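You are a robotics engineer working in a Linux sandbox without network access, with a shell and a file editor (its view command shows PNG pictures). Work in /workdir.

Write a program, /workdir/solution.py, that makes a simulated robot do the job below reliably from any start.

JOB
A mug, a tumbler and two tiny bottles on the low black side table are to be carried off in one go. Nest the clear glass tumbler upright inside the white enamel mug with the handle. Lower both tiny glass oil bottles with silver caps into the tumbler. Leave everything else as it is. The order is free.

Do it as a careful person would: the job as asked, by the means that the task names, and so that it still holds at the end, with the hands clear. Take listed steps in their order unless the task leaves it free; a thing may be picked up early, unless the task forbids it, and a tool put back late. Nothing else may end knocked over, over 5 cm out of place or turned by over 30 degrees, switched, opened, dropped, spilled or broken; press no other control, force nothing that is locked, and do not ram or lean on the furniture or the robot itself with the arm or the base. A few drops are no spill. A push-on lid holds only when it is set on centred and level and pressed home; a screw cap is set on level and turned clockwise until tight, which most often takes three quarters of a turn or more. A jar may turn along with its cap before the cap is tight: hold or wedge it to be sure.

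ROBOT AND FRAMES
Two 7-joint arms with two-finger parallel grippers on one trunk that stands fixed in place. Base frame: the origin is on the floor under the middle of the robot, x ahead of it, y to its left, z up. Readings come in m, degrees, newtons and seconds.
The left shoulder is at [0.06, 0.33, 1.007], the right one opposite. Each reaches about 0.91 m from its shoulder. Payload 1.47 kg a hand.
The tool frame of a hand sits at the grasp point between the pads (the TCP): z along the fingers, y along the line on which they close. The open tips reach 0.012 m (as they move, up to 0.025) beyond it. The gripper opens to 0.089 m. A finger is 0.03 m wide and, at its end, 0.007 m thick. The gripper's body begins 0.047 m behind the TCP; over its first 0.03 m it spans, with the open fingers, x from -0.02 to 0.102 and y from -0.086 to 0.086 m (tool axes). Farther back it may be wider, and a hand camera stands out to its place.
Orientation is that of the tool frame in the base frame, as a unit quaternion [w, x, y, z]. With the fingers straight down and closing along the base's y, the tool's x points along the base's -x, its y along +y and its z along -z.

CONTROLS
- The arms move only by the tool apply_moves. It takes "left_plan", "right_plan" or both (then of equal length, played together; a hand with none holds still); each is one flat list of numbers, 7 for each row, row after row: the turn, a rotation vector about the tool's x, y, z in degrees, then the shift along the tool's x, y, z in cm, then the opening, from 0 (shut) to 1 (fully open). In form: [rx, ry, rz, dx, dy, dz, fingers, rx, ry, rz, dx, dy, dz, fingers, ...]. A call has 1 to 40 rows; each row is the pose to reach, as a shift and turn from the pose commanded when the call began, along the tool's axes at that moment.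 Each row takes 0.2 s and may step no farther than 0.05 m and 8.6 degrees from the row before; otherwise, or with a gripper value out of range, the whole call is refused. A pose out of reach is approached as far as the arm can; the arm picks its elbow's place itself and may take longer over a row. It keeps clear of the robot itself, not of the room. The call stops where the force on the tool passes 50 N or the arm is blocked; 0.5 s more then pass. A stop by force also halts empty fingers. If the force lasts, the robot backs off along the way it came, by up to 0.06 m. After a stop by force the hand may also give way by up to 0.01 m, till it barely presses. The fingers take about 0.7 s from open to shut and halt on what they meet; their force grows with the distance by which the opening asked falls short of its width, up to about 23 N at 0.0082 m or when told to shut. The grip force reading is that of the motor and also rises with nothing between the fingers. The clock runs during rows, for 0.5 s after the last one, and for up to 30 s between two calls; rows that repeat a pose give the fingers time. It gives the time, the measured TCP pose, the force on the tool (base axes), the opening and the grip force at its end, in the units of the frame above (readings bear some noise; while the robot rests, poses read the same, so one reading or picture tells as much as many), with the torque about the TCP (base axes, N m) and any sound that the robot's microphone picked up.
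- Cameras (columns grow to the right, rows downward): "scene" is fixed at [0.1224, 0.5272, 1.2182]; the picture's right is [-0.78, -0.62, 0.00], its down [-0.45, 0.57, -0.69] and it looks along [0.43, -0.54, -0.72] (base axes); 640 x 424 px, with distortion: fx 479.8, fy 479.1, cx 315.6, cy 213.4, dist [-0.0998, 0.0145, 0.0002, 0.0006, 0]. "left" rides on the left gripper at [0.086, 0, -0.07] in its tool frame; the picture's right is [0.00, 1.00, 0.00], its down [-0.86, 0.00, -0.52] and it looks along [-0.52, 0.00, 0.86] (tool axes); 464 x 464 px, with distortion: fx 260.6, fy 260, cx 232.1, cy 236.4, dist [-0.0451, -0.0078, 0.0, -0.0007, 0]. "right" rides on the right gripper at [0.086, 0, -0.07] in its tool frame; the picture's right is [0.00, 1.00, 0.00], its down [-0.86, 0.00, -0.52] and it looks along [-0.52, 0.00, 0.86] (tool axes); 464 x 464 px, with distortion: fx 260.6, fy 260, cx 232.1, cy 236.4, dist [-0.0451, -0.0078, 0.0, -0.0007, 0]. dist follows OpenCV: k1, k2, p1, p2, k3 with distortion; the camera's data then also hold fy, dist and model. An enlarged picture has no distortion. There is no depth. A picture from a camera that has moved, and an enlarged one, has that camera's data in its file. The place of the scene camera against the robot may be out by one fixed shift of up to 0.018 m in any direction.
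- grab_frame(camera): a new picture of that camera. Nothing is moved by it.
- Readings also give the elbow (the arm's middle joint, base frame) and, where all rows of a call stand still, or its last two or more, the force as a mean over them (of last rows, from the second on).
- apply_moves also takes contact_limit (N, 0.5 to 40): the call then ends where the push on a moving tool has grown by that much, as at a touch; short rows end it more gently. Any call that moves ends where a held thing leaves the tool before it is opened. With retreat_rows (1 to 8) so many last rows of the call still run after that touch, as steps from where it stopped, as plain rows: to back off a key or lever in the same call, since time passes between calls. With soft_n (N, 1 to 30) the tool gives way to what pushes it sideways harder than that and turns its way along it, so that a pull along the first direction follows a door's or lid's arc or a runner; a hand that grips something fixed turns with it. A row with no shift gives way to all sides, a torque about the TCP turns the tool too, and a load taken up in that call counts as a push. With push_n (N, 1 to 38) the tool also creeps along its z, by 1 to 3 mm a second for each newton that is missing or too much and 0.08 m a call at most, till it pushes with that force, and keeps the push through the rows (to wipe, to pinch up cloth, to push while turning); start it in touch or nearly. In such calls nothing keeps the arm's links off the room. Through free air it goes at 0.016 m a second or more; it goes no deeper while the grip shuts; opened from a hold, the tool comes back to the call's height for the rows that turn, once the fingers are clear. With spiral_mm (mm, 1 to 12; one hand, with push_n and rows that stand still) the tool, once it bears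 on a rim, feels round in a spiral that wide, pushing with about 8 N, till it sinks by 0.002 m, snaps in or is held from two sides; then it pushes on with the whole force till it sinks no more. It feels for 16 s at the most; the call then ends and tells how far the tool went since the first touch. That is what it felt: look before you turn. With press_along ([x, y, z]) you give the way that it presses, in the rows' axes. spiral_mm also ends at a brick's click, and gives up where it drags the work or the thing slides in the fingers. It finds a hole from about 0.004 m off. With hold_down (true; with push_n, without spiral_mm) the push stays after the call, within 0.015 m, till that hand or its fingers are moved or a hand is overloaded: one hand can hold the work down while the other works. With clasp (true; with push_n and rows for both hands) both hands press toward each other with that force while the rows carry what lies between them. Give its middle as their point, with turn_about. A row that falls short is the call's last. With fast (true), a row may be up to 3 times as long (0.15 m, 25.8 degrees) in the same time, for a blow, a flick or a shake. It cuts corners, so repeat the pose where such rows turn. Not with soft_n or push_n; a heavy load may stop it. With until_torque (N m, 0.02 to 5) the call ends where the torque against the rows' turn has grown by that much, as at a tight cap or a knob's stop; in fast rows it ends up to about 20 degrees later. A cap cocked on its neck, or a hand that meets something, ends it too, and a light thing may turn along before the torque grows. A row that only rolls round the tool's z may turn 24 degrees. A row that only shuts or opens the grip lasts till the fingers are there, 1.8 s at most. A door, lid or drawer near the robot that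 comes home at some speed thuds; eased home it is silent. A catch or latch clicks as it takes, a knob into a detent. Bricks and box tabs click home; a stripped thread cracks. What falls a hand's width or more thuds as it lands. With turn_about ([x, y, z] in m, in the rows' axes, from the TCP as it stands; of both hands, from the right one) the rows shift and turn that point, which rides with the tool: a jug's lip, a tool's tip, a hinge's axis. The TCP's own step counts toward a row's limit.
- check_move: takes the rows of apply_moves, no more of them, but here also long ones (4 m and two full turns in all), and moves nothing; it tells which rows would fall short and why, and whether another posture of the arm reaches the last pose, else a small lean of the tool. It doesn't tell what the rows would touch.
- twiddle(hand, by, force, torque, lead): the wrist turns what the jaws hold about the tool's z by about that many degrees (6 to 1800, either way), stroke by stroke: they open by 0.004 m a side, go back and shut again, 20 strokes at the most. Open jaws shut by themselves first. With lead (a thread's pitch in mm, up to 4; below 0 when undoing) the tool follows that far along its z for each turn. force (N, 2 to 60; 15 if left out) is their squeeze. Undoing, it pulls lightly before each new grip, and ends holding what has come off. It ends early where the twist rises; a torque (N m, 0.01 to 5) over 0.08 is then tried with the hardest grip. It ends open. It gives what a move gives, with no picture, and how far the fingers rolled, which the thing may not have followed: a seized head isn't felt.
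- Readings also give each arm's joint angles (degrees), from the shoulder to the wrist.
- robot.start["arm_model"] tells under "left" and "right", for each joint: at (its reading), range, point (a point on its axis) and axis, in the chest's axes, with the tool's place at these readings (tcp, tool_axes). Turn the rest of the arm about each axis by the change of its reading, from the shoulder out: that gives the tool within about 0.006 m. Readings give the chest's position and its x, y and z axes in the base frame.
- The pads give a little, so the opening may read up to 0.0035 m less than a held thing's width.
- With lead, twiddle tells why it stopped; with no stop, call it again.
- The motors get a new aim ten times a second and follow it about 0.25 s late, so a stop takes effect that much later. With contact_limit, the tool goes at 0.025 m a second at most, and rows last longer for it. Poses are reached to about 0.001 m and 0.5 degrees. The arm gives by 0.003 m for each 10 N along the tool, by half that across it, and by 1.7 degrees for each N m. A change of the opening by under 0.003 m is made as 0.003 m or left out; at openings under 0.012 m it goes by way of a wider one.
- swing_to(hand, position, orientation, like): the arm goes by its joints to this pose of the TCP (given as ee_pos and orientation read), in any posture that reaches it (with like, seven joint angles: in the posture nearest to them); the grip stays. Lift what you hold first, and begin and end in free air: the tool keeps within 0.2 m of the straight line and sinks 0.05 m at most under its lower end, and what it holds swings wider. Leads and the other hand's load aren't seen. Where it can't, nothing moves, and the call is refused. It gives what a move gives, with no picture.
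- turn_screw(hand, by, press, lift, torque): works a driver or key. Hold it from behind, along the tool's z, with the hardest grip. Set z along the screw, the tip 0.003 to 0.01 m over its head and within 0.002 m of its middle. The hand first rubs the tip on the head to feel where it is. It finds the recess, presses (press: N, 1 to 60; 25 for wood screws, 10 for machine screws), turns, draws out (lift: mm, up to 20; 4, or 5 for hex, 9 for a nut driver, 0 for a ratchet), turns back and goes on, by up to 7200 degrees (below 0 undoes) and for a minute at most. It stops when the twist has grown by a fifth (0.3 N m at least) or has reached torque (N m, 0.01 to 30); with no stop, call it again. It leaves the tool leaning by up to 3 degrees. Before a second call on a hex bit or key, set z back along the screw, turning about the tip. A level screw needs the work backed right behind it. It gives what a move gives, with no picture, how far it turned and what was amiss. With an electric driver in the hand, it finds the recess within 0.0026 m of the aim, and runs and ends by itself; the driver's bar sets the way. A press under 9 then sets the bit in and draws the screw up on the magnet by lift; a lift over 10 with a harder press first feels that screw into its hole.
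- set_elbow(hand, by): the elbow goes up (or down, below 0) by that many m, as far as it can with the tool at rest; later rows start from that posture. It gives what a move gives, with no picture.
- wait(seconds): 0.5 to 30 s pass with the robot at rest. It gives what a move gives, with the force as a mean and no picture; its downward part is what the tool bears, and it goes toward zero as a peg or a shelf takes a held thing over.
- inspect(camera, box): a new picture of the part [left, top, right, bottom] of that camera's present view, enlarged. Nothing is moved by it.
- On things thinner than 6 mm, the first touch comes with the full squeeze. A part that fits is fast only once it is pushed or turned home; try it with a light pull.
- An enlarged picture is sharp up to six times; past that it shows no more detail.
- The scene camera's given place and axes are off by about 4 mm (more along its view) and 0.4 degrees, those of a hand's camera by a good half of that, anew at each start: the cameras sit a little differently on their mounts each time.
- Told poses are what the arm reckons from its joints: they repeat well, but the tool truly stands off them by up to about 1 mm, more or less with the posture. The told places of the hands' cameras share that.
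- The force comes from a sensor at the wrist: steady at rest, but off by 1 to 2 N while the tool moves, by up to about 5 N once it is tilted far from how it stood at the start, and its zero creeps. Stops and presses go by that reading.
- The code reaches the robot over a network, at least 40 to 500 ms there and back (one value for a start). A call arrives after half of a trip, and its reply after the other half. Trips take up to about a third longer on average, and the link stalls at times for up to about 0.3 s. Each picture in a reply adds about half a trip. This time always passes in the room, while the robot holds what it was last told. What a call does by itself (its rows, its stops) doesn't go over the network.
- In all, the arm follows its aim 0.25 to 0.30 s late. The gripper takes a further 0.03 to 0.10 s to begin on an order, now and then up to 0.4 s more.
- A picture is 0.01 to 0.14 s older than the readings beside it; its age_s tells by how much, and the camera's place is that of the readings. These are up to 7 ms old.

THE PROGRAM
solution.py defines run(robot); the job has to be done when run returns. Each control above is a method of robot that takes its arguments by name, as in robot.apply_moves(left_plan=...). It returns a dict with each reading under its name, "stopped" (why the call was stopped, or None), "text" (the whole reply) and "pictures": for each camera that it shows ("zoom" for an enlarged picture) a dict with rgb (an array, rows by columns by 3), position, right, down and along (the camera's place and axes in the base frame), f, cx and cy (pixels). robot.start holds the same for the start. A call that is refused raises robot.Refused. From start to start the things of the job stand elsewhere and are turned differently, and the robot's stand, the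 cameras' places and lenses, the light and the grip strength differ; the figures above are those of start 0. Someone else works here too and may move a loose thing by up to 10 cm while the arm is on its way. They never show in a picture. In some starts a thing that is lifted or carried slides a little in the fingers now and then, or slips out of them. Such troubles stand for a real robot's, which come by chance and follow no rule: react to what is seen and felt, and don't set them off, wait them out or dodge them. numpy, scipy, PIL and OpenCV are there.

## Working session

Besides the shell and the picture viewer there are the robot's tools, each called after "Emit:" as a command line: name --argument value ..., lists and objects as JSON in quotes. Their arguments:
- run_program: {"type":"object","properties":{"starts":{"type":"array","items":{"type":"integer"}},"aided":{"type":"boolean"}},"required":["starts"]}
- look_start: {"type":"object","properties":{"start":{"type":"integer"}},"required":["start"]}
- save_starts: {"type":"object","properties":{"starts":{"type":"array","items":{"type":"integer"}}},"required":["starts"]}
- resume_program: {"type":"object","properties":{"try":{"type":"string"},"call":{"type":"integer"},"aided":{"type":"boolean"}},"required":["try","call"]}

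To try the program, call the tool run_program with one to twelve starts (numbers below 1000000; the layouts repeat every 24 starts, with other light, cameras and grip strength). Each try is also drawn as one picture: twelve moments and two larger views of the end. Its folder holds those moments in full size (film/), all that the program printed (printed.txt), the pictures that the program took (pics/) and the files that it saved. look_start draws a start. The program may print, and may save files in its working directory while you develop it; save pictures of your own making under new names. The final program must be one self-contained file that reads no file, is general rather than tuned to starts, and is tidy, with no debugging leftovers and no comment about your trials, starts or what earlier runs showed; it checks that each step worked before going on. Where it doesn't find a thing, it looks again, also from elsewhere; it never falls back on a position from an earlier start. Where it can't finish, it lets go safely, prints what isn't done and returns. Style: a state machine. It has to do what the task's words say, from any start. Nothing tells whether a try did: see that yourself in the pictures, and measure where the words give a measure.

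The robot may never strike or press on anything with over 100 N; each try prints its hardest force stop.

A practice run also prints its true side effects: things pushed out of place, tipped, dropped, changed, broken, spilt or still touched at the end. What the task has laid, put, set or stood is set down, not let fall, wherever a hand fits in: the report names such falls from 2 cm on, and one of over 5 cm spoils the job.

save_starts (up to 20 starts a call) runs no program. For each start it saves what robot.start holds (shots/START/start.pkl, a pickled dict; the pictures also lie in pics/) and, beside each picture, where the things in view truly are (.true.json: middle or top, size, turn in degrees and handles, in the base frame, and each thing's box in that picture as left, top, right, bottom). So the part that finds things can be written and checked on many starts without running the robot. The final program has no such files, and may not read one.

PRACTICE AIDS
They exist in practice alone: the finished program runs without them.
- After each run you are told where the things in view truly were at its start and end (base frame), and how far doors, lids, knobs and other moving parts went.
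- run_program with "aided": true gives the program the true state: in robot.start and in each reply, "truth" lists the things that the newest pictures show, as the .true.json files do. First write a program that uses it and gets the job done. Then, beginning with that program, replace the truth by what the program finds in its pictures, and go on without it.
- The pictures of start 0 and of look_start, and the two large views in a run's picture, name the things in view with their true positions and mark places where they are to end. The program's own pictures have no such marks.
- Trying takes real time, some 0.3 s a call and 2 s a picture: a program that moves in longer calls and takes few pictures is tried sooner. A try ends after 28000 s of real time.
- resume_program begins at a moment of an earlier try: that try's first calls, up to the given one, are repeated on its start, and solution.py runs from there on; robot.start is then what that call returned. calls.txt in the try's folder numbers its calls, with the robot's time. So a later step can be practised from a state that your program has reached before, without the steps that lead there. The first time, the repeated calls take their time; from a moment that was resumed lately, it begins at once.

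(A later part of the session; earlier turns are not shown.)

```bash
cd /workdir/src; cat e_view.py f_table.py h_hand.py
```

```text
# ---------------------------------------------------------------- pictures

class View:
    """One picture from a hand's camera, with the pose that the tool had."""

    def __init__(self, picture, hand):
        self.rgb = np.asarray(picture["rgb"], np.float32)
        self.focal = np.array([picture["f"], picture.get("fy", picture["f"])])
        self.centre = np.array([picture["cx"], picture["cy"]])
        self.dist = np.array(picture.get("dist", np.zeros(5)), float)
        self.hand, self.tool = hand, hand.pose
        self.light = np.log(self.rgb.mean(2) + 12.0)
        self.visible = self._not_behind_gripper()

    @property
    def camera(self):
        return self.tool.carrying(self.hand.camera)

    def pixels(self, points):
        return self.project(self.camera.to_local(points))

    def project(self, local):
        depth = np.maximum(local[..., 2], 1e-3)
        x, y = local[..., 0] / depth, local[..., 1] / depth
        k1, k2, p1, p2, _ = self.dist
        r = np.minimum(x * x + y * y, 2.5)
        gain = 1 + k1 * r + k2 * r * r
        bent = [x * gain + 2 * p1 * x * y + p2 * (r + 2 * x * x),
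                y * gain + p1 * (r + 2 * y * y) + 2 * p2 * x * y]
        return np.stack(bent, -1) * self.focal + self.centre

    def _not_behind_gripper(self):
        mask = np.ones(self.light.shape, np.uint8)
        tip, half = tip_reach(self.hand.opening) + 0.002, self.hand.opening / 2
        parts = [[(x, y, z) for x in (-0.024, 0.026) for y in (-0.06, 0.06) for z in (-0.046, -0.08)]]
        finger = [(half - 0.002, tip), (half + 0.010, tip), (half + 0.012, tip - 0.035), (half - 0.002, tip - 0.06)]
        joint = [(half, tip - 0.036), (half + 0.018, tip - 0.036), (half + 0.042, tip - 0.066), (half, tip - 0.066)]
        parts += [[(x, side * y, z) for x in (-0.018, 0.018) for y, z in shape]
                  for shape in (finger, joint) for side in (-1, 1)]
        for part in parts:
            corners = np.clip(self.pixels(self.tool.to_base(part)), -4000, 4000).astype(np.int32)
            cv2.fillConvexPoly(mask, cv2.convexHull(corners), 0)
        return mask.astype(np.float32)

    def tint(self, *weights):
        """A weighted sum of the logarithms of red, green and blue."""
        return np.log(self.rgb + 12.0) @ np.float32(weights)

    def sample(self, image, points):
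        """An image's values at a grid of points, and 1 or 0 for whether those are in sight."""
        px = np.clip(self.pixels(points), -50, 5000)
        return read(image, px), np.float32(read(self.visible, px, cv2.BORDER_CONSTANT) > 0.99)

    def rings(self, image, patch, z, radii, count=48):
        """An image's values on circles round every cell of a patch at height z: for each radius an
        array (count, rows, columns), and lastly one that tells where the last circle is in sight."""
        values, seen = self.sample(image, patch.widened(max(radii)).at(z))
        values = cv2.GaussianBlur(values, (0, 0), 0.00025 / patch.cell)
        middle = (np.array(values.shape[::-1]) - 1) / 2
        steps = heading(np.arange(count) * 360 / count)[:, :2] / patch.cell

        def circle(layer, radius):
            return np.array([cv2.getRectSubPix(layer, patch.size, tuple(middle + radius * step)) for step in steps])

        return [circle(values, radius) for radius in radii] + [circle(seen, radii[-1])]


class Patch:
    """A level grid of points; pictures are resampled on it, so level circles look round."""

    def __init__(self, frame, low, high, cell):
        self.frame, self.low, self.high, self.cell = frame, np.array(low, float), np.array(high, float), cell
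        u, v = np.meshgrid(*(np.arange(a, b + cell / 2, cell) for a, b in zip(low, high)))
        self.flat = frame.to_base(np.stack([u, v, np.zeros_like(u)], -1))
        self.size = u.shape[::-1]

    @classmethod
    def around(cls, point, half, cell):
        return cls(Pose(at_height(point, 0), np.eye(3)), (-half, -half), (half, half), cell)

    def widened(self, by):
        by = (by // self.cell + 2) * self.cell
        return Patch(self.frame, self.low - by, self.high + by, self.cell)

    def at(self, z):
        return self.flat + z * UP

    def read(self, layer, points):
        """A map on this grid, read at a grid of points."""
        return read(layer, (self.frame.to_local(points)[..., :2] - self.low) / self.cell)

    def best(self, scores, z):
        """The highest value of a map on this grid, and its point at height z."""
        cell = np.unravel_index(scores.argmax(), scores.shape)
        return float(scores[cell]), self.flat[cell] + z * UP


def read(image, pixels, border=cv2.BORDER_REPLICATE):
    return cv2.remap(np.float32(image), np.float32(pixels), None, cv2.INTER_LINEAR, borderMode=border)


def squash(value, knee):
    """Limit a contrast to between -1 and 1, so that a few strong edges cannot outvote a whole shape."""
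    return value / (np.abs(value) + knee)


def calibrate(hand, views):
    """Correct the camera's place on the hand so that the open fingers lie where its pictures show them."""
    lens = views[0]
    ends = np.concatenate([(FINGER_EDGES + [0, FULL_OPEN / 2, 0]) * [1, side, 1] for side in (1, -1)])
    ends[len(FINGER_EDGES):] = ends[len(FINGER_EDGES):, ::-1].copy()
    points = hand.camera.to_local(np.linspace(ends[:, 0], ends[:, 1], 9))
    along = unit(lens.project(points[-1]) - lens.project(points[0]))
    smooth = cv2.GaussianBlur(np.mean([view.rgb.mean(2) for view in views], 0), (0, 0), 1.0)
    outward = np.tile(along[:, ::-1] * [-1, 1], (len(points), 1))
    cube = np.array(list(itertools.product(np.linspace(-1, 1, 21), repeat=3))) * [1, 1, 1.6]
    shift = np.zeros(3)
    for span in (0.008, 0.0012, 0.0003):
        shifts = shift + span * cube
        px = lens.project(points.reshape(-1, 3) - shifts[:, None])
        fit = squash(read(smooth, px + outward) - read(smooth, px - outward), 30).mean(1)
        shift = shifts[fit.argmax()]
    if fit.max() < 0.12:
        raise Trouble(f"the {hand.name} camera does not make out its fingers")
    hand.camera = Pose(hand.camera.to_base(shift), hand.camera.R)


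# ---------------------------------------------------------------- finding the table

def table_lightness(views, patch):
    """How much lighter than the dark table top each cell looks, on average over the views that see it."""
    total, count = 0.0, 1e-3
    for view in views:
        light, seen = view.sample(view.light, patch.at(TABLE_TOP))
        if seen.any():
            total = total + seen * np.clip(np.exp(light - np.percentile(light[seen > 0], 20)) - 1, 0, 1.5)
            count = count + seen
    return total / count, count > 0.5


def fit_table(views, guess, spans, twists):
    """The frame of the table (origin under its front left corner, x along its front) that best sets a
    dark top against lighter ground. The search round `guess` narrows with each span and twist."""
    width, depth = TABLE_SIZE
    share = np.linspace(0.03, 0.97, 20)[:, None]
    edges = np.array([share * [0.7 * width, 0, 0], share * [0, depth, 0], share * [0.4 * width, 0, 0] + [0, depth, 0]])
    outward = np.array([[0, -1, 0], [-1, 0, 0], [0, 1, 0]])[:, None]
    top = np.array([(x, y, 0) for x in np.linspace(0.03, width - 0.03, 8) for y in np.linspace(0.03, 0.22, 4)])
    for span, twist in zip(spans, twists):
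        step = span / 24
        patch = Patch(guess, (-span - 0.4 * np.sin(np.radians(twist)) - 0.05,) * 2, (0.75 + span,) * 2, max(step / 2, 0.0015))
        lightness, seen = table_lightness(views, patch)
        lightness = cv2.GaussianBlur(lightness, (0, 0), 1.5)
        places = Patch(guess, (-span, -span), (span, span), step).flat.reshape(-1, 1, 3)
        best = (-np.inf, None)
        for yaw in twist * np.linspace(-1, 1, 25):
            R = turn(UP, yaw) @ guess.R
            inner, outer = (places + (edges + way * 2 * patch.cell * outward).reshape(-1, 3) @ R.T for way in (-1, 1))
            steps = (patch.read(lightness, outer) - patch.read(lightness, inner)) * patch.read(seen, inner)
            steps = squash(steps, 0.5).reshape(len(places), len(edges), -1).mean(2)
            fit = steps[:, :2].min(1) + steps.mean(1) - 0.5 * patch.read(lightness, places + top @ R.T).mean(1)
            best = max(best, (fit.max(), Pose(places[fit.argmax(), 0], R)), key=lambda pair: pair[0])
        fit, guess = best
    return guess, fit


# ---------------------------------------------------------------- moving one hand

CREEP_STEP = 0.0007
LIGHT_TOUCH = 0.6       # newtons


class Hand:
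    """One arm with its gripper and camera: the latest readings and the plain moves."""

    def __init__(self, name, robot, readings):
        self.name, self.robot, self.readings = name, robot, readings
        chest = Pose(np.array(readings["chest position"]), np.array(readings["chest axes"]).T)
        self.arm = Arm(readings["arm_model"][name], chest)
        self.asked = self.opening
        picture, tool = readings["pictures"][name], self.pose
        axes = Rotation.from_matrix(np.stack([picture[axis] for axis in ("right", "down", "along")], 1)).as_matrix()
        self.camera = Pose(tool.to_local(picture["position"]), tool.R.T @ axes)     # in the tool's frame
        self.first_view = View(picture, self)
        self.load = None

    @property
    def pose(self):
        quaternion = np.roll(self.readings[self.name + "_orientation"], -1)
        return Pose(np.array(self.readings[self.name + "_ee_pos"]), Rotation.from_quat(quaternion).as_matrix())

    @property
    def joints(self):
        return np.radians(self.readings[self.name + "_joint angles"])

    @property
    def opening(self):
        return self.readings[self.name + "_opening"]

    def call(self, control, **arguments):
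        try:
            reply = control(**arguments)
        except self.robot.Refused as refusal:
            raise Trouble(f"the robot refused a move: {refusal}") from None
        self.readings.update(reply)
        return reply

    def follow(self, poses, **limits):
        """Play the poses as rows. Returns why the robot stopped short, or None."""
        fingers = float(np.clip(self.asked / FULL_OPEN, 0, 1))
        for first in range(0, len(poses), 40):
            here, rows = self.pose, []
            for pose in poses[first:first + 40]:
                spin = Rotation.from_matrix(here.R.T @ pose.R).as_rotvec(degrees=True)
                rows += [*spin.tolist(), *(100 * here.to_local(pose.p)).tolist(), fingers]
            stopped = self.call(self.robot.apply_moves, **{self.name + "_plan": rows}, **limits)["stopped"]
            if self.load and ("left the tool" in (stopped or "") or self.opening < self.load.opening - 0.004):
                lost, self.load = self.load, None
                raise Trouble(f"the {lost.thing.name} slipped out of the fingers")
            if stopped:
                return stopped
        return None

    def travel(self, poses):
        """Go through poses in free air."""
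        stopped = self.follow(poses)
        if stopped:
            raise Trouble(f"the {self.name} hand was stopped: {stopped}")

    def move(self, goal, step=0.02):
        self.travel(poses_between(self.pose, goal, step, 7))

    def settle(self, goal):
        """Go to a pose and take out what is left of the error."""
        for _ in range(3):
            self.move(goal)
            if np.linalg.norm(self.pose.p - goal.p) < 0.0005:
                break

    def feel(self, goal, step, newtons):
        """Go straight toward a pose until something is touched; tells whether it was. A moving
        tool reads stray forces, so a stop only counts if it comes again at the same place."""
        stops = []
        while self.follow(poses_between(self.pose, goal, step, 2), contact_limit=newtons):
            if any(np.linalg.norm(self.pose.p - stop) < 0.002 for stop in stops):
                return True
            stops.append(self.pose.p)
        return False

    def weigh(self, sink=0.0):
        """Sink a little, stand still and tell the mean upward force on the tool."""
        self.travel([self.pose.shifted(-sink * UP)] * 3)
        return self.readings[self.name + "_mean force"][2]

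    def creep(self, lowest, free):
        """Sink in tiny steps to a height, or to the lightest touch; tells whether there was one.
        `free` is what the tool weighs in the air."""
        for _ in range(round((self.pose.p[2] - lowest) / CREEP_STEP)):
            if self.weigh(CREEP_STEP) > free + LIGHT_TOUCH:
                return True
        return False

    def swing(self, joints):
        goal = self.arm.pose(joints)
        stopped = self.call(self.robot.swing_to, hand=self.name, position=goal.p.tolist(),
                            orientation=np.roll(Rotation.from_matrix(goal.R).as_quat(), 1).tolist(),
                            like=np.degrees(joints).tolist())["stopped"]
        if stopped:
            raise Trouble(f"the {self.name} arm was stopped: {stopped}")

    def set_fingers(self, opening):
        if abs(opening - self.asked) > 0.001:
            self.asked = opening
            self.travel([self.pose] * 2)

    def wide_view(self):
        return View(self.call(self.robot.grab_frame, camera=self.name)["pictures"][self.name], self)

    def close_view(self, point, half):
        """An enlarged picture of what lies within `half` of a point."""
        lens, local = self.first_view, self.pose.carrying(self.camera).to_local(point)
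        size = np.array(lens.light.shape[::-1])
        reach = np.clip(half * lens.focal[0] * np.linalg.norm(local) / local[2] ** 2, size[0] / 12, size.min() / 2)
        middle = np.clip(lens.project(local), reach, size - reach)
        box = np.concatenate([middle - reach, middle + reach]).round().astype(int).tolist()
        return View(self.call(self.robot.inspect, camera=self.name, box=box)["pictures"]["zoom"], self)
```

```bash
cd /workdir/src; cat i_plan.py
```

```text
# ---------------------------------------------------------------- planning

class Planner:
    """Finds postures and ways for a hand that keep clear of the room and of the other arm.
    A `shape` is the list of spheres on the tool; `ignore` names things that it may touch."""

    def __init__(self, room):
        self.room = room
        self.random = np.random.default_rng(0)

    def gaps(self, hand, joints, shape, ignore=(), other=None):
        """For each posture, the least distance to the room and, if it is given, to the other arm."""
        centres, radii = hand.arm.spheres(joints, shape)
        distance = self.room.distance(centres, ignore)
        if other:
            theirs, sizes = other.arm.spheres(other.joints[None], hand_spheres(other.opening))
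            for centre, size in zip(theirs[0][sizes > 0.011], sizes[sizes > 0.011]):
                distance = np.minimum(distance, np.linalg.norm(centres - centre, axis=-1) - size - 0.03)
        return (distance - radii).min(1)

    def postures(self, hand, p, R, shape, ignore=(), swivel=0.0):
        """Elbow-up postures for the poses p, R with the third joint at `swivel`, and their gaps
        (-inf where a pose is out of reach)."""
        arm = hand.arm
        seeds = np.tile([0.0, 1.0, swivel, 1.9, 0, 0.2, 0], (len(p), 1))
        now, wanted = (tcp - 0.25 * axes[:, :, 2] - arm.shoulder for tcp, axes in (arm.forward(seeds), (p, R)))
        seeds[:, 0] = (np.arctan2(wanted[:, 1], wanted[:, 0]) - np.arctan2(now[:, 1], now[:, 0])) * arm.axes[0][2]
        spin = Rotation.from_matrix(arm.forward(seeds)[1].transpose(0, 2, 1) @ R).as_quat(canonical=True)
        seeds[:, 6] = 2 * np.arctan2(spin[:, 2], spin[:, 3]) * np.sign(arm.axes[6] @ arm.tool[:, 2])
        joints, reached = arm.solve(p, R, seeds, held=2)
        gap = np.full(len(p), -np.inf)
        gap[reached] = self.gaps(hand, joints[reached], shape, ignore)
        return joints, gap

    def straight(self, hand, joints, shift, shape, ignore):
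        """Shift the tool from each posture. Returns the postures at the end, the least gaps on the
        way and the gaps at the end."""
        p, R = hand.arm.forward(joints)
        least = np.full(len(p), np.inf)
        for share in (1 / 3, 2 / 3, 1):
            joints, reached = hand.arm.solve(p + share * shift, R, joints, held=2)
            last = np.where(reached, self.gaps(hand, joints, shape, ignore), -np.inf)
            least = np.minimum(least, last)
        return joints, least, last

    def ways_out(self, hand, joints, shape, ignore=()):
        """From each posture, the best straight shift into air free enough for a swing. Returns the
        postures at the ends and the least gaps on the ways (-inf where there is none)."""
        ends, gap, merit = joints.copy(), np.full(len(joints), -np.inf), np.full(len(joints), -np.inf)
        for shift in 0.07 * np.vstack([UP, UP + heading(np.arange(0, 360, 45.0))]):
            todo = np.flatnonzero(merit < 1.5 * SWING_GAP)
            if len(todo):
                there, least, last = self.straight(hand, joints[todo], shift, shape, ignore)
                rating = np.where(last > SWING_GAP, least + 0.1 * last, -np.inf)
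                better = rating > merit[todo]
                chosen = todo[better]
                ends[chosen], gap[chosen], merit[chosen] = there[better], least[better], rating[better]
        return ends, gap

    def approaches(self, hand, poses, shape, ignore=(), swivel=0.0):
        """Rate the ways to the poses from free air; each ends along the fingers. Returns their
        merits (-inf where there is none) and the postures in which they begin."""
        p, R = np.array([pose.p for pose in poses]), np.array([pose.R for pose in poses])
        joints, gap = self.postures(hand, p, R, shape, ignore, swivel)
        strain = (np.maximum(hand.arm.stretch(joints) - 0.62, 0) / 5
                  + np.maximum(np.abs(joints[:, 6]) - np.radians(110), 0) / 100)
        live = np.flatnonzero(gap > LEAST_GAP)
        if len(live):
            behind, near, _ = self.straight(hand, joints[live], -LOOK_BACK * R[live, :, 2], shape, ignore)
            joints[live], far = self.ways_out(hand, behind, shape, ignore)
            gap[live] = np.minimum(gap[live], np.minimum(near, far))
        return np.where(gap > LEAST_GAP, np.minimum(gap, SWING_GAP) - strain, -np.inf), joints

    def swing_way(self, hand, goal, other):
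        """Postures that take the empty hand to `goal` along straight lines in joint space, or None."""
        start, shape = hand.joints, hand_spheres(hand.opening)

        def least_gap(a, b, steps=24):
            joints = (a + (b - a) * np.linspace(0, 1, steps)[:, None, None]).reshape(-1, 7)
            return self.gaps(hand, joints, shape, other=other).reshape(steps, -1).min(0)

        needed = min(SWING_GAP, least_gap(start, goal, 2)[0] - 0.002)
        if least_gap(start, goal)[0] > needed:
            return [goal]
        for spread in (0.15, 0.25, 0.4, 0.4, 0.6, 0.6):
            vias = start + (goal - start) * self.random.random((150, 1))
            vias += spread * self.random.normal(size=vias.shape) * [1, 1, 0.3, 1, 0.3, 0.7, 1]
            vias = np.clip(vias, hand.arm.low + 0.2, hand.arm.high - 0.2)
            roomy = (hand.arm.stretch(vias) < MOST_STRETCH) & (least_gap(vias, vias, 1) > 1.5 * SWING_GAP)
            firsts, seconds = (vias[roomy & (least_gap(end, vias) > needed)] for end in (start, goal))
            ways = np.array([(start, a, b, goal) for a in firsts for b in seconds])
            if len(ways):
                length = np.linalg.norm(np.diff(ways, axis=1), axis=2).sum(1)
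                ways = ways[np.argsort(length)[::1 + len(ways) // 200]]
                clear = ways[least_gap(ways[:, 1], ways[:, 2]) > needed]
                if len(clear):
                    return list(clear[0, 1:])
        return None

    def margins(self, hand, joints, gap):
        """The gaps, but no more than what is left of the arm's reach."""
        return np.minimum(gap, MOST_STRETCH - hand.arm.stretch(joints) + LEAST_GAP)

    def follow(self, hand, joints, poses, shape, ignore):
        """The least margin that the arm keeps on its way from this posture through the poses."""
        way = [joints]
        for pose in poses:
            solved, reached = hand.arm.solve(pose.p[None], pose.R[None], way[-1][None], held=2)
            if not reached[0]:
                return -np.inf
            way.append(solved[0])
        way = np.array(way[1:])
        return self.margins(hand, way, self.gaps(hand, way, shape, ignore)).min()

    def level_way(self, hand, start, joints, goals, merits, shape, ignore):
        """A way over the table to one of the goals that only shifts level and turns about the
        vertical, so that what is held stays upright. Returns its poses and its least margin."""
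        cell, spins = 0.0125, np.arange(-SPINS, SPINS + 1, 15.0)
        table = self.room.table
        ends = table.to_local([pose.p for pose in [start, *goals]])
        xs, ys = (np.arange(ends[0, k] % cell, ends[:, k].max() + 0.05, cell) for k in (0, 1))
        S, X, Y = np.meshgrid(spins, xs[xs > ends[:, 0].min() - 0.05], ys, indexing="ij")
        p = table.to_base(np.column_stack([X.ravel(), Y.ravel(), np.full(X.size, ends[0, 2])]))
        R = Rotation.from_rotvec(S.reshape(-1, 1) * UP, degrees=True).as_matrix() @ start.R
        postures, gap = self.postures(hand, p, R, shape, ignore, joints[2])
        gap = np.minimum(self.margins(hand, postures, gap), self.room.from_edge(p + R @ shape[-1, :3]) - 0.018)

        def node(pose):
            spin = bearing((pose.R @ start.R.T)[:, 0])
            return np.argmin(flat_distance(p, pose.p) + np.abs(S.ravel() - spin))

        first = node(start)
        gap[first] = max(gap[first], LEAST_GAP)
        graph = grid_graph(S.shape, 1 + (0.015 / np.clip(gap, 1e-4, 0.03)) ** 2, gap > 0, postures)
        cost, before = dijkstra(graph, directed=False, indices=first, return_predecessors=True)
        rating = merits - 2e-5 * cost[[node(goal) for goal in goals]]
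        for k in np.argsort(-rating)[:min(4, np.isfinite(rating).sum())]:
            nodes = [node(goals[k])]
            while nodes[0] != first:
                nodes.insert(0, before[nodes[0]])
            track = ndimage.convolve1d(np.column_stack([p[nodes], S.ravel()[nodes]]), [0.15, 0.7, 0.15], axis=0)
            way = [start]
            for pose in [Pose(row[:3], turn(UP, row[3]) @ start.R) for row in track[1:-1]] + [goals[k]]:
                way += poses_between(way[-1], pose, 0.022, 7.6)
            margin = self.follow(hand, joints, way[1:], shape, ignore)
            if margin > 0:
                return way[1:], margin
        return None, -np.inf


def grid_graph(size, toll, free, postures):
    """The graph that joins the free cells of a 3-D grid to neighbours with a like posture."""
    index = np.arange(len(toll)).reshape(size)
    edges = []
    for step in itertools.product((-1, 0, 1), repeat=3):
        if step > (0, 0, 0):
            a, b = (index[tuple(slice(max(-way * d, 0), n - max(way * d, 0)) for d, n in zip(step, size))].ravel()
                    for way in (1, -1))
            change = np.abs(postures[a] - postures[b]).max(1)
            keep = free[a] & free[b] & (change < 0.6)
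            weight = (np.linalg.norm(step) + change) * (toll[a] + toll[b])
            edges.append((weight[keep], a[keep], b[keep]))
    weight, a, b = map(np.concatenate, zip(*edges))
    return coo_matrix((weight, (a, b)), (len(toll), len(toll))).tocsr()
```

```bash
cd /workdir/src; cat k_job.py
```

```text
# ---------------------------------------------------------------- the job

ROOMY = 0.007           # a margin beyond which no better plan is looked for
SQUEEZE = 0.009         # asked under a thing's width for the full grip
WEDGE = 0.022           # the tumbler may bind in the mug up to this far over its seat
TWISTS = (0, 13, 6.5, -6.5)
DEEPEST_TIPS = 0.047    # how far the nearly shut fingers fit into the tumbler
OFF_MIDDLE = 0.017      # where a bottle stands in the tumbler
MOST_SETBACKS = 10
# Points on the table (x, y) that each hand looks at, and from which side (degrees from straight out).
SURVEY = {"left": ((0.30, 0.15, -100), (0.14, 0.14, 0), (0.20, 0.22, 100)),
          "right": ((0.35, 0.10, -100), (0.47, 0.10, 0), (0.42, 0.18, 100))}


@dataclass
class Transfer:
    """What is to be picked up, how it may be gripped and where it may go."""
    thing: Thing
    grasps: list            # tool poses
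    width: float            # of the part that is gripped
    opening: float          # of the fingers while they close in and draw back
    carry_height: float     # of the thing's foot
    aims: object            # tool axes -> [(place for the thing's foot, merit of that place)]
    finish: object          # the state that sets it down
    into: tuple = ()        # what it goes into, innermost first, and what else is in there
    likings: object = 0.0   # added to the merits of the grasps
    # Filled in by planning:
    margin: float = 0.0     # the least room that the plan leaves
    hand: Hand = None
    posture: np.ndarray = None
    grasp: Pose = None
    way: list = None        # from the lifted grasp to over the aim


@dataclass
class Load:
    """What a hand holds, its foot in the tool's frame and the opening on it."""
    thing: Thing
    offset: np.ndarray
    opening: float


class Job:
    """The state machine. Each state is a method that returns the next state, or None at the end."""

    def __init__(self, robot):
        readings = dict(robot.start)
        self.hands = [Hand(name, robot, readings) for name in ("left", "right")]
        self.things = the_things()
        self.mug, self.tumbler, self.tall, self.short = self.things[:4]
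        self.room = Room(None, self.things)
        self.planner = Planner(self.room)
        self.sight = Sight(self.hands, self.room)
        self.transfer = None
        self.resting = set()
        self.setbacks = 0

    def run(self):
        state = self.orient
        while state:
            try:
                state = state()
            except Trouble as trouble:
                print(f"{state.__name__}: {trouble}")
                self.setbacks += 1
                state = self.recover if self.setbacks < MOST_SETBACKS else self.give_up

    @property
    def hand(self):
        """The hand that does the present transfer."""
        return self.transfer.hand

    # ------------------------------------------------------------ states: looking and choosing

    def orient(self):
        views = [hand.first_view for hand in self.hands]
        for hand in self.hands:
            hand.move(Pose(at_height(hand.pose.p, 0.96), hand.pose.R))
            views.append(hand.wide_view())
        self.sight.find_table(views)
        return self.survey

    def survey(self):
        views = []
        for hand in self.hands[::-1]:
            self.use(hand)
            for x, y, side in SURVEY[hand.name][::1 if hand.joints[6] < 0 else -1]:
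                self.go_to_viewpoint(hand, self.room.on_table(x, y), side)
                views.append(hand.wide_view())
        self.sight.find_things(views)
        return self.choose

    def choose(self):
        if not self.nested():
            options = [self.plan(self.nesting())]
        elif not self.waiting():
            return self.check
        else:
            options = []
            for bottle in self.waiting():
                options.append(self.plan(self.lowering(bottle)))
                if options[-1].margin < ROOMY:
                    options.append(self.plan(self.fetching(bottle)))
                if any(option.hand for option in options):
                    break
        best = max(options, key=lambda option: option.margin)
        if best.hand is None:
            raise Trouble(f"no hand can take the {best.thing.name} to where it belongs")
        self.transfer = best
        print("grasp", best.thing.name, best.hand.name, round(best.margin, 4), round(bearing(best.grasp.R[:, 0]) + 45), round(np.degrees(np.arccos(-best.grasp.R[2, 2]))), np.degrees(best.posture).round())
        return self.approach

    def check(self):
        self.look_into_mug()
        return self.leave if self.nested() and not self.waiting() else self.choose

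    def leave(self):
        for hand in self.hands:
            self.rest(hand)
        print("The tumbler is nested in the mug and both bottles are in the tumbler.")
        return None

    # ------------------------------------------------------------ states: one transfer

    def approach(self):
        transfer, hand, thing = self.transfer, self.hand, self.transfer.thing
        self.use(hand)
        self.swing(hand, transfer.posture)
        hand.asked = transfer.opening
        hand.move(transfer.grasp.backed(LOOK_BACK))
        planned = thing.foot
        self.confirm(hand, thing)
        if flat_distance(thing.foot, planned) > 0.005:
            return self.choose
        transfer.grasp = transfer.grasp.shifted(thing.foot - planned)
        return self.grip

    def grip(self):
        transfer, hand, thing = self.transfer, self.hand, self.transfer.thing
        hand.settle(transfer.grasp.backed(LOOK_BACK - 0.01))
        if hand.feel(transfer.grasp, 0.005, 4.0):
            raise Trouble(f"the fingers met something on their way to the {thing.name}")
        hand.settle(transfer.grasp)
        hand.set_fingers(transfer.width - SQUEEZE)
        if not -0.0045 < hand.opening - transfer.width < 0.002:
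            raise Trouble(f"the fingers did not close on the {thing.name} as they should")
        hand.load = Load(thing, hand.pose.to_local(thing.foot), hand.opening)
        hand.move(Pose(at_height(transfer.grasp.p, transfer.way[0].p[2]), transfer.grasp.R), 0.012)
        return self.carry

    def carry(self):
        transfer, hand = self.transfer, self.hand
        hand.travel(transfer.way[1:])
        hand.move(transfer.way[-1])
        self.sight.check_load(hand)
        if transfer.into and not self.sight.confirm(hand, transfer.into[0]):
            return self.seek
        return transfer.finish

    def seek(self):
        """The mug is not where it was: look for it from here, then from where the load was taken."""
        transfer, hand = self.transfer, self.hand
        self.setbacks += 1
        for way in (transfer.way[-1:], transfer.way[::-1]):
            hand.travel(way)
            if self.setbacks < MOST_SETBACKS and self.sight.find_mug_again(hand):
                joints = self.planner.postures(hand, way[-1].p[None], way[-1].R[None], hand_spheres(0.0),
                                               swivel=transfer.posture[2])[0][0]
                onward = self.route(hand, transfer, way[-1], joints, hand.load.offset)[0]
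                if onward:
                    hand.travel(onward)
                    transfer.way = transfer.way[:len(transfer.way) + 1 - len(way)] + onward
                    if self.sight.confirm(hand, transfer.into[0]):
                        return transfer.finish
                    break
        raise Trouble("the mug is not where it was")

    def seat(self):
        """Neither the tumbler nor the mug is quite round, so the tumbler sinks deepest at some turns only."""
        hand, foot = self.hand, self.mug.foot + NESTED_FOOT * UP
        seats = [self.placing(foot, twist) for twist in TWISTS]
        hand.settle(seats[0].shifted((self.mug.mark[1] - NESTED_FOOT + 0.004) * UP))
        free = hand.weigh()
        if hand.feel(seats[0].shifted(WEDGE * UP), 0.003, 4.0):
            raise Trouble("the tumbler does not go into the mug")

        def sink(seat):
            hand.settle(seat.shifted(WEDGE * UP))
            hand.creep(seat.p[2] + 0.004, free)
            return hand.pose.p[2] - seat.p[2]

        heights = []
        for seat in seats:
            heights.append(sink(seat))
            if heights[-1] < 0.007:
                break
            hand.move(seat.shifted((WEDGE + 0.001) * UP))
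            for _ in range(10):     # the mug may cling to the tumbler for a moment
                if hand.weigh() > free - LIGHT_TOUCH / 2:
                    break
        else:
            sink(seats[np.argmin(heights)])
        hand.follow(poses_between(hand.pose, hand.pose.shifted(-0.010 * UP), 0.001, 2), contact_limit=5.0)
        print("seat heights", np.round(heights, 4), round(hand.pose.p[2] - seats[0].p[2], 4))
        self.let_go(FULL_OPEN)
        self.confirm(hand, self.tumbler)
        self.confirm(hand, self.mug)
        return self.choose

    def stand(self):
        self.set_down()
        self.confirm(self.hand, self.transfer.thing)
        return self.choose

    def lower(self):
        transfer, hand = self.transfer, self.hand
        floor = self.placing(transfer.aims(hand.pose.R)[0][0])
        deepest = self.tumbler.top[2] - DEEPEST_TIPS + tip_reach(hand.opening)
        hand.settle(Pose(at_height(floor.p, hand.pose.p[2]), floor.R))
        if not hand.feel(Pose(at_height(floor.p, max(floor.p[2] + 0.004, deepest)), floor.R), 0.003, 3.0):
            hand.creep(max(floor.p[2] - 0.004, deepest), hand.weigh())
        print("bottle over floor", (hand.pose.p - floor.p).round(4), [hand.pose.to_local(b.foot).round(3) for b in (self.tall, self.short)])
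        self.let_go(transfer.width + 0.005)
        hand.asked = FULL_OPEN
        hand.move(hand.pose.backed(0.05))
        return self.check

    # ------------------------------------------------------------ states: after a setback

    def recover(self):
        if self.room.table is None:
            return self.orient
        self.clear_hand()
        return self.survey

    def give_up(self):
        try:
            self.clear_hand()
            for hand in self.hands if self.room.table else ():
                self.rest(hand)
        except Trouble as trouble:
            print(f"give_up: {trouble}")
        undone = ["nesting the tumbler in the mug"] * (not self.nested())
        undone += [f"lowering the {bottle.name} into the tumbler" for bottle in self.waiting()]
        print("Not done:", "; ".join(undone) or "the last check")
        return None

    def clear_hand(self):
        """Break off the transfer: put back what is held, open the fingers and draw back."""
        if self.transfer is None:
            return
        transfer, hand = self.transfer, self.hand
        if hand.load:
            hand.move(Pose(at_height(hand.pose.p, transfer.way[0].p[2]), hand.pose.R), 0.005)
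            here = np.argmin([flat_distance(pose.p, hand.pose.p) + 0.002 * angle_between(pose.R, hand.pose.R)
                              for pose in transfer.way])
            hand.move(transfer.way[here])
            hand.travel(transfer.way[here::-1])
            self.set_down()
        elif hand.asked < transfer.width + 0.001:
            hand.set_fingers(transfer.opening)
            hand.move(hand.pose.backed(LOOK_BACK), 0.01)
        self.transfer = None

    # ------------------------------------------------------------ what is where

    def nested(self):
        return self.tumbler.within(self.mug, 0.008)

    def waiting(self):
        """The bottles that are not in the tumbler yet."""
        return [bottle for bottle in (self.tall, self.short) if not bottle.within(self.tumbler, 0.035)]

    def confirm(self, hand, thing):
        if not self.sight.confirm(hand, thing):
            raise Trouble(f"the {thing.name} is not where it was")

    def look_into_mug(self):
        hand = min(self.hands, key=lambda hand: flat_distance(hand.arm.shoulder, self.mug.foot))
        self.use(hand)
        poses, wishes = [], []
        for yaw, tilt in itertools.product(range(0, 360, 15), (0, 15)):
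            R = tool_axes(yaw, tilt)
            poses.append(Pose(self.tumbler.top + 0.20 * UP - R @ hand.camera.p, R))
            wishes.append(-1e-4 * angle_between(R, hand.pose.R))
        self.swing_to_best(hand, poses, np.array(wishes))
        self.confirm(hand, self.tumbler)
        self.sight.look_into(hand)

    # ------------------------------------------------------------ the transfers

    def nesting(self):
        """The transfer of the tumbler, taken by its outside, into the mug."""
        slants = list(itertools.product(range(0, 360, 10), (0, -12, 12)))
        grasps = [Pose(self.tumbler.top - 0.023 * UP, tool_axes(*slant)).backed(tip_reach(0.079)) for slant in slants]
        return Transfer(self.tumbler, grasps, 0.080, FULL_OPEN, self.mug.top[2] + 0.014,
                        lambda R: [(self.mug.foot + NESTED_FOOT * UP, 0.0)], self.seat, (self.mug,),
                        np.array([-0.003 * bool(tilt) for _, tilt in slants]))

    def fetching(self, bottle):
        """The transfer of a bottle, taken by its body with slanted fingers, to a free spot."""
        grip = bottle.foot + bottle.body_grip * UP
        grasps = [Pose(grip, tool_axes(yaw, tilt)).backed(tip_reach(0.024) - 0.008)
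                  for yaw in range(0, 360, 5) for tilt in (35, 45, 55)]
        spots = self.free_spots(bottle)
        return Transfer(bottle, grasps, 0.024, 0.035, TABLE_TOP + 0.012, lambda R: spots, self.stand)

    def lowering(self, bottle):
        """The transfer of a bottle by its cap to one side of the tumbler's floor, clear of the other bottle."""
        other = self.tall if bottle is self.short else self.short
        side = 1 if bottle is self.short else -1
        second = other not in self.waiting()

        def astray(yaw):
            """By how many degrees a tool at this yaw misses the side that the other bottle leaves free."""
            return second * np.abs((yaw - bearing(side * (self.tumbler.foot - other.foot)) + 180) % 360 - 180)

        def aims(R):
            yaw = bearing(R[:, 0])
            return [(self.tumbler.foot + GLASS_FLOOR * UP + side * OFF_MIDDLE * heading(yaw), -6e-4 * astray(yaw))]

        yaws = np.arange(0, 360, 15)
        tcp = bottle.foot + (bottle.cap_grip + tip_reach(0.016)) * UP
        grasps = [Pose(tcp - side * 0.007 * heading(yaw), tool_axes(yaw)) for yaw in yaws]
        return Transfer(bottle, grasps, 0.016, 0.034, self.tumbler.top[2] + 0.012, aims, self.lower,
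                        (self.tumbler, self.mug) + (other,) * second, -6e-4 * np.maximum(astray(yaws) - 75, 0))

    def free_spots(self, bottle):
        """Bare places on the table that the hand which reaches the tumbler can reach from above."""
        spots = np.array([self.room.on_table(x, y) for x in np.arange(0.05, 0.5, 0.025)
                          for y in np.arange(0.055, 0.2, 0.025)])
        space = self.sight.bare_around(spots)
        for thing in self.things:
            space = np.minimum(space, flat_distance(spots, thing.foot) - thing.cover[0][0] - 0.015)
        spots, space = spots[space > 0.025], space[space > 0.025]
        hand = min(self.hands, key=lambda hand: flat_distance(hand.arm.shoulder, self.tumbler.foot))
        poses = [Pose(spot + 0.047 * UP, tool_axes(yaw)) for spot in spots for yaw in range(0, 360, 30)]
        merit = self.planner.approaches(hand, poses, hand_spheres(0.034), (bottle,))[0].reshape(len(spots), -1).max(1)
        liking = merit + 0.2 * np.minimum(space, 0.05) + 0.1 * np.minimum(self.room.from_edge(spots), 0.1)
        return [(spots[k], liking[k]) for k in np.flatnonzero(merit > ROOMY + 0.004)]

    def route(self, hand, transfer, start, joints, offset):
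        """The level way from the lifted pose to over the best aim, and the least margin on it."""
        thing = transfer.thing
        finals, wishes = [], []
        for spin in range(-SPINS, SPINS + 1, 15):
            R = turn(UP, spin) @ start.R
            for foot, wish in transfer.aims(R):
                finals.append(Pose(foot - R @ offset, R))
                wishes.append(wish)
        merits = wishes + self.planner.approaches(hand, finals, hand_spheres(transfer.opening),
                                                  (thing, *transfer.into), joints[2])[0]
        possible = np.flatnonzero(merits > -np.inf)
        if not len(possible):
            return None, -np.inf
        goals = [Pose(at_height(finals[k].p, start.p[2]), finals[k].R) for k in possible]
        shape = np.vstack([hand_spheres(transfer.width), thing.spheres(Pose(thing.foot - start.R @ offset, start.R))])
        return self.planner.level_way(hand, start, joints, goals, merits[possible], shape, (thing,))

    def plan(self, transfer):
        """Settle on the hand and the grasp that leave the most room over the whole transfer."""
        thing, options = transfer.thing, []
        for hand, swivel in itertools.product(self.hands, (0.0, 0.45, -0.45)):
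            merit, joints = self.planner.approaches(hand, transfer.grasps, hand_spheres(transfer.opening),
                                                    (thing,), swivel)
            liking = transfer.likings - 0.0005 * np.abs(joints - hand.joints).max(1) - 0.004 * abs(swivel)
            options += [(merit[k] + liking[k], merit[k], hand, transfer.grasps[k], joints[k])
                        for k in np.argsort(-merit - liking)[:3] if merit[k] > -np.inf]
        for _, merit, hand, grasp, joints in sorted(options, key=lambda option: -option[0]):
            if merit > transfer.margin + 0.002:
                lifted = grasp.shifted((transfer.carry_height - thing.foot[2]) * UP)
                there, reached = hand.arm.solve(lifted.p[None], lifted.R[None], joints[None], held=2)
                if reached[0]:
                    way, margin = self.route(hand, transfer, lifted, there[0], grasp.to_local(thing.foot))
                    if min(merit, margin) > transfer.margin:
                        transfer.margin, transfer.way = min(merit, margin), [lifted, *way]
                        transfer.hand, transfer.grasp, transfer.posture = hand, grasp, joints
            if transfer.margin > ROOMY:
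                break
        return transfer

    # ------------------------------------------------------------ moving the empty hand

    def swing(self, hand, joints):
        other = self.hands[hand is self.hands[0]]
        shape = hand_spheres(hand.opening)
        if self.planner.gaps(hand, hand.joints[None], shape)[0] < SWING_GAP:
            ends, gap = self.planner.ways_out(hand, hand.joints[None], shape)
            if gap[0] > -np.inf:
                hand.move(hand.arm.pose(ends[0]))
        way = self.planner.swing_way(hand, joints, other)
        if way is None:
            raise Trouble(f"no clear way for the {hand.name} arm")
        self.resting.discard(hand)
        for goal in way:
            start = hand.joints
            if np.abs(goal - start).max() > 0.02:
                pieces = int(np.abs(goal - start)[:6].max() / np.radians(60)) + 1
                for k in range(1, pieces + 1):
                    hand.swing(start + (goal - start) * k / pieces)

    def swing_to_best(self, hand, poses, wishes):
        p, R = np.array([pose.p for pose in poses]), np.array([pose.R for pose in poses])
        joints, gap = self.planner.postures(hand, p, R, hand_spheres(FULL_OPEN))
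        merit = np.where(gap > SWING_GAP, np.minimum(gap, 2 * SWING_GAP) + wishes, -np.inf)
        if not np.isfinite(merit.max()):
            raise Trouble(f"the {hand.name} hand finds no free pose")
        self.swing(hand, joints[merit.argmax()])

    def rest(self, hand):
        if hand not in self.resting:
            wish = 0 if hand.name == "left" else -30
            yaws = wish + np.arange(-45, 46, 15)
            poses = [Pose(at_height(hand.arm.shoulder + 0.31 * heading(yaw), 0.95), tool_axes(yaw)) for yaw in yaws]
            self.swing_to_best(hand, poses, -1e-5 * np.abs(yaws - wish))
            self.resting.add(hand)

    def use(self, hand):
        """Get the other hand out of the way."""
        self.rest(self.hands[hand is self.hands[0]])

    def go_to_viewpoint(self, hand, target, side):
        """Look down on a point, with the camera turned by about `side` from straight out."""
        poses, wishes = [], []
        for off, tilt, distance in itertools.product(range(-60, 61, 15), (10, 20, 30, 40, 50), (0.38, 0.44, 0.5)):
            R = tool_axes(bearing(target - hand.arm.shoulder) + side + off, tilt)
            poses.append(Pose(target - R @ (hand.camera.p + distance * hand.camera.R[:, 2]), R))
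            wishes.append(-2e-4 * (abs(off) + abs(tilt - 25)) - 0.1 * distance)
        self.swing_to_best(hand, poses, np.array(wishes))

    # ------------------------------------------------------------ setting down

    def placing(self, foot, twist=0.0):
        """The tool's pose that brings the load's foot to this place, with the load upright."""
        grasp, hand = self.transfer.grasp, self.hand
        R = turn(UP, bearing((hand.pose.R @ grasp.R.T)[:, 0]) + twist) @ grasp.R
        return Pose(foot - R @ hand.load.offset, R)

    def set_down(self):
        """Stand the load on the table right under the hand."""
        hand = self.hand
        down = self.placing(at_height(hand.pose.to_base(hand.load.offset), TABLE_TOP))
        if not (hand.feel(down.shifted(0.004 * UP), 0.003, 4.0) or hand.creep(down.p[2] - 0.006, hand.weigh())):
            print(f"the {hand.load.thing.name} is let go without a touch")
        print("set down", (hand.pose.p - down.p).round(4))
        self.let_go(self.transfer.opening)

    def let_go(self, opening):
        hand = self.hand
        hand.load.thing.foot = hand.pose.to_base(hand.load.offset)
        hand.load = None
        hand.set_fingers(opening)
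        hand.move(hand.pose.backed(LOOK_BACK), 0.01)


def run(robot):
    Job(robot).run()
```

```bash
cd /workdir/dev; ls; cat data2.py t8.py build.py sub.py; cat stub/j_sight.py; cat fake.py
```

```text
b1.py
big.jpg
big.py
build.py
c1.py
d1.py
d2.py
data.py
data2.py
e1.py
e2.py
e3.py
e4.py
f1.py
f2.py
f3.py
fake.py
lib.py
m_left_0.jpg
m_left_12.jpg
m_right_0.jpg
m_right_12.jpg
m_scene_0.jpg
m_scene_12.jpg
mkM.py
mont.py
o1.py
o1.txt
o2.txt
ortho.png
ortho.py
p1.py
r2.py
r3.py
ring.py
sheet.jpg
sheet.py
stub
sub.py
t.jpg
t.png
t1.py
t2.py
t3.py
t4.py
t5.py
t6.py
t7.py
t8.py
tab.py
w1.py
w2.py
w3.py
w4.py
w5.py
wire.py
xbase.py
xcore.py
import glob,pickle,numpy as np,cv2,time,sys
from lib import *
load_src(globals(),'j')
RUNS=sorted(glob.glob('/workdir/runs/01[45]_start*'))
class H:
    def __init__(s,name): s.name=name;s.load=None
def views_of(r):
    hands={n:H(n) for n in('left','right')};V=[]
    for e in pickle.load(open(r+'/log.pkl','rb')):
        v=View.__new__(View);h=hands[e['hand']]
        v.rgb=e['rgb'].astype(np.float32);v.tool=Pose(*e['tool']);v.focal=e['focal'];v.centre=e['centre'];v.dist=e['dist']
        if not hasattr(h,'camera'): h.camera=Pose(v.tool.to_local(e['told'][0]),v.tool.R.T@e['told'][1])
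        v.hand=h;v.light=np.log(v.rgb.mean(2)+12.0);v.visible=e['visible'].astype(np.float32);v.e=e;V.append(v)
    return V,hands
def calibrated(r):
    V,hands=views_of(r)
    for h in hands.values(): calibrate(h,[v for v in V[:10] if v.hand is h])
    return V,hands
def true_table(e):
    R=turn(UP,-45);return Pose(at_height(e['known']['mug'][0],0)-R@[0.085,0.258,0],R)
from data2 import *
E=[]
for r in RUNS:
    V,hands=views_of(r);t=time.time();G=true_table(V[9].e)
    T,s=fit_table(V[:4],Pose(np.array([0.3,0.15,0]),turn(UP,-45)),(0.4,0.04),(45,5));t=time.time()-t
    o=f"{r[-7:]} {(1000*G.to_local(T.p)[:2]).round(1)} {bearing(T.R[:,0])+45:.2f} {s:.2f} {t:.1f}s"
    for h in hands.values(): calibrate(h,[v for v in V[:10] if v.hand is h])
    T,s=fit_table(V[:10],T,(0.012,),(1.5,));far=1000*(G.to_local(T.to_base([.55,.1,0]))-[.55,.1,0])[:2];E.append(far)
    print(o,'|',(1000*G.to_local(T.p)[:2]).round(1),round(bearing(T.R[:,0])+45,2),round(s,2),far.round(1),[(1000*(h.camera.p-[.086,0,-.07])).round(1) for h in hands.values()])
print(np.mean(E,0),np.std(E,0))
import glob,sys,os
files={os.path.basename(f):f for f in glob.glob('/workdir/src/*.py')}
for extra in sys.argv[1:]:
    files[os.path.basename(extra)]=extra
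s=''.join(open(files[k]).read() for k in sorted(files))
open('/workdir/solution.py','w').write(s)
print(len(s.splitlines()),'lines')
def sub(p,*pairs):
    p=p if p.startswith('/') else '/workdir/src/'+p;s=open(p).read()
    for a,b in zip(pairs[::2],pairs[1::2]):
        assert a in s,(p,a)
        s=s.replace(a,b)
    open(p,'w').write(s)
class Sight:
    def __init__(self, hands, room):
        self.hands, self.room = hands, room
        self.readings = hands[0].readings
        self.known = {}
        self.log = []
        self.absorb()
        for h in hands:
            def wrap(f, h=h):
                def g(control, **k):
                    r = f(control, **k)
                    self.absorb()
                    if "pictures" in r and control.__name__ in ("inspect", "grab_frame") if hasattr(control, "__name__") else False:
                        pass
                    return r
                return g
            h.call = wrap(h.call)

    def absorb(self):
        for t in self.readings.get("truth", []):
            n = t["name"]
            if n == "small oil bottle":
                n = "tall bottle" if max(t["size"]) > 0.03 else "short bottle"
            n = {"enamel mug": "mug", "hand cream tube": "tube", "wire head massager": "massager"}.get(n, n)
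            if "foot_top_z" in t and n in ("mug", "tumbler", "tall bottle", "short bottle", "tube", "massager"):
                c = np.array([*t["centre"][:2], t["foot_top_z"][0]])
                if n == "mug":
                    c = c - 0.016 * heading(t["yaw"])
                if n in self.known and n in ("mug", "tube", "massager") and flat_distance(c, self.known[n][0]) > 0.006:
                    print("  !", n, "shifted", (1000 * (c - self.known[n][0])).round(), "at", self.readings["clock"])
                if n == "tube":
                    c[2], t = 0.45, dict(t, tilt=0)
                self.known[n] = (c, t["tilt"], t["yaw"])
        self.readings["truth"] = []

    def note(self, kind, views, thing=None, **more):
        import pickle
        for v in views:
            self.log.append(dict(kind=kind, thing=thing and thing.name, expected=thing and thing.foot, hand=v.hand.name, rgb=v.rgb.astype(np.uint8), told=(v.told.p, v.told.R),
                                 tool=(v.tool.p, v.tool.R), focal=v.focal, centre=v.centre, dist=v.dist, visible=v.visible > 0, known=dict(self.known), clock=self.readings["clock"], **more))
        pickle.dump(self.log, open("log.pkl", "wb"))

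    def find_table(self, views):
        R = turn(UP, -45)
        self.room.table = Pose(at_height(self.known["mug"][0], 0) - R @ [0.085, 0.258, 0], R)
        self.note("table", views)

    def find_things(self, views):
        self.note("survey", views)
        for t in self.room.things:
            if t.name in self.known:
                if t.foot is not None and np.linalg.norm(t.foot - self.known[t.name][0]) > 0.003:
                    print("  survey", t.name, (1000 * (self.known[t.name][0] - t.foot)).round(), "tilt", self.known[t.name][1], self.room.table.to_local(self.known[t.name][0]).round(3))
                t.foot = self.known[t.name][0]
                if self.known[t.name][1] > 30:
                    print("  LYING", t.name)
                    raise SystemExit

    def confirm(self, hand, thing):
        view = hand.close_view(thing.top, thing.mark[0] + 0.025)
        self.note("confirm", [view], thing, loaded=bool(hand.load))
        new, tilt, yaw = self.known[thing.name]
        if np.linalg.norm(new - thing.foot) > 0.0025 or tilt > 2:
            print("  confirm", thing.name, (1000 * (new - thing.foot)).round(1), "tilt", tilt, "at", self.readings["clock"])
        if flat_distance(new, thing.foot) > 0.015 or tilt > 30:
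            return False
        thing.foot = new
        return True

    def check_load(self, hand):
        thing, foot = hand.load.thing, hand.pose.to_base(hand.load.offset)
        view = hand.close_view(foot + thing.mark[1] * (0.75 if thing.name == "tumbler" else 0.6) * UP, thing.mark[0] + 0.025)
        self.note("held", [view], thing, foot=foot)
        new, tilt, yaw = self.known[thing.name]
        if np.linalg.norm(new - foot) > 0.002 or tilt > 1:
            print("  SLID", thing.name, (1000 * (new - foot) @ hand.pose.R).round(1), "tilt", tilt)
            hand.load.offset = hand.pose.to_local(new)

    def find_mug_again(self, hand):
        self.note("seek", [hand.wide_view()])
        mug = self.room.things[0]
        for t in self.room.things[:4]:
            if t is not hand.load.thing:
                t.foot = self.known[t.name][0]
        return True

    def look_into(self, hand):
        tumbler = self.room.things[1]
        self.note("into", [hand.close_view(tumbler.top, 0.05)])
        for t in self.room.things[2:4]:
            new, tilt, yaw = self.known[t.name]
            if t.within(tumbler, 0.035):
                print("  inside", t.name, (1000 * (new - t.foot)).round(1), "tilt", tilt)
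            t.foot = new

    def bare_around(self, spots):
        return flat_distance(spots, self.room.on_table(0.127, 0.118)) - 0.04


"""kinematic fake robot for dry runs of the planner"""
import sys,time
from lib import *
exec(open('/workdir/solution.py').read())
class Fake:
    class Refused(Exception): pass
    def __init__(s,n):
        s.start=start(n);s.n=n;s.st=dict(s.start);s.start['truth']=truth(n)
        ch=Pose(np.array(s.st['chest position']),np.array(s.st['chest axes']).T)
        s.arm={h:Arm(s.st['arm_model'][h],ch) for h in('left','right')};s.log=[];s.t=0
    def put(s,h,q):
        P=s.arm[h].pose(q);s.st[h+'_ee_pos']=P.p.tolist();s.st[h+'_orientation']=np.roll(Rot.from_matrix(P.R).as_quat(),1).tolist();s.st[h+'_joint angles']=np.degrees(q).tolist();s.st['stopped']=None
    def swing_to(s,hand,position,orientation,like):
        s.put(hand,np.radians(like));s.log.append('s');return dict(s.st)
    def apply_moves(s,left_plan=None,right_plan=None,contact_limit=None):
        h='left' if left_plan else 'right';rows=np.reshape(left_plan or right_plan,(-1,7))
        q=np.radians(s.st[h+'_joint angles']);P=s.arm[h].pose(q)
        assert len(rows)<=40
        pr=np.zeros(7)
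        for r in rows:
            assert np.linalg.norm(r[3:6]-pr[3:6])<5 and (Rot.from_rotvec(r[:3],degrees=True).inv()*Rot.from_rotvec(pr[:3],degrees=True)).magnitude()*57.3<8.6
            pr=r
            q,ok=s.arm[h].solve(P.to_base(r[3:6]/100)[None],(P.R@Rot.from_rotvec(r[:3],degrees=True).as_matrix())[None],q[None]);q=q[0]
            if not ok[0]: print('   SHORT',h)
        s.put(h,q);o=rows[-1,6]*FULL_OPEN
        s.st[h+'_opening']=o+0.008 if min(abs(o-w+SQUEEZE) for w in(0.08,0.024,0.016))<1e-4 else o
        s.st[h+'_mean force']=[0,0,0]
        s.log.append('m');return dict(s.st)
    def grab_frame(s,camera): s.log.append('G');return dict(s.st)
    def inspect(s,camera,box): s.log.append('Z');return dict(s.st,pictures={'zoom':s.start['pictures'][camera]})
def confirm(self,hand,thing):
    if thing.name.endswith('bottle') and thing.foot[2]<0.455: thing.foot[2]=0.45
    if thing.name=='tumbler' and thing.foot[2]>0.455: thing.foot[2]=0.471
    return True
Sight.confirm=confirm
Sight.note=Sight.check_load=Sight.look_into=lambda *a,**k:None
_ft=Sight.find_things
def ft(self,views):
    _ft(self,views);self.room.things[4].foot = self.room.on_table(0.35, 0.098);self.room.things[5].foot = self.room.on_table(0.496, 0.213)
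Sight.find_things=ft
Job.recover=lambda self:None
if __name__=='__main__':
  for n in map(int,sys.argv[1:]):
    t=time.time();f=Fake(n);print('=== start',n);j=Job(f);j.run()
    print(''.join(f.log),round(time.time()-t,1))
```

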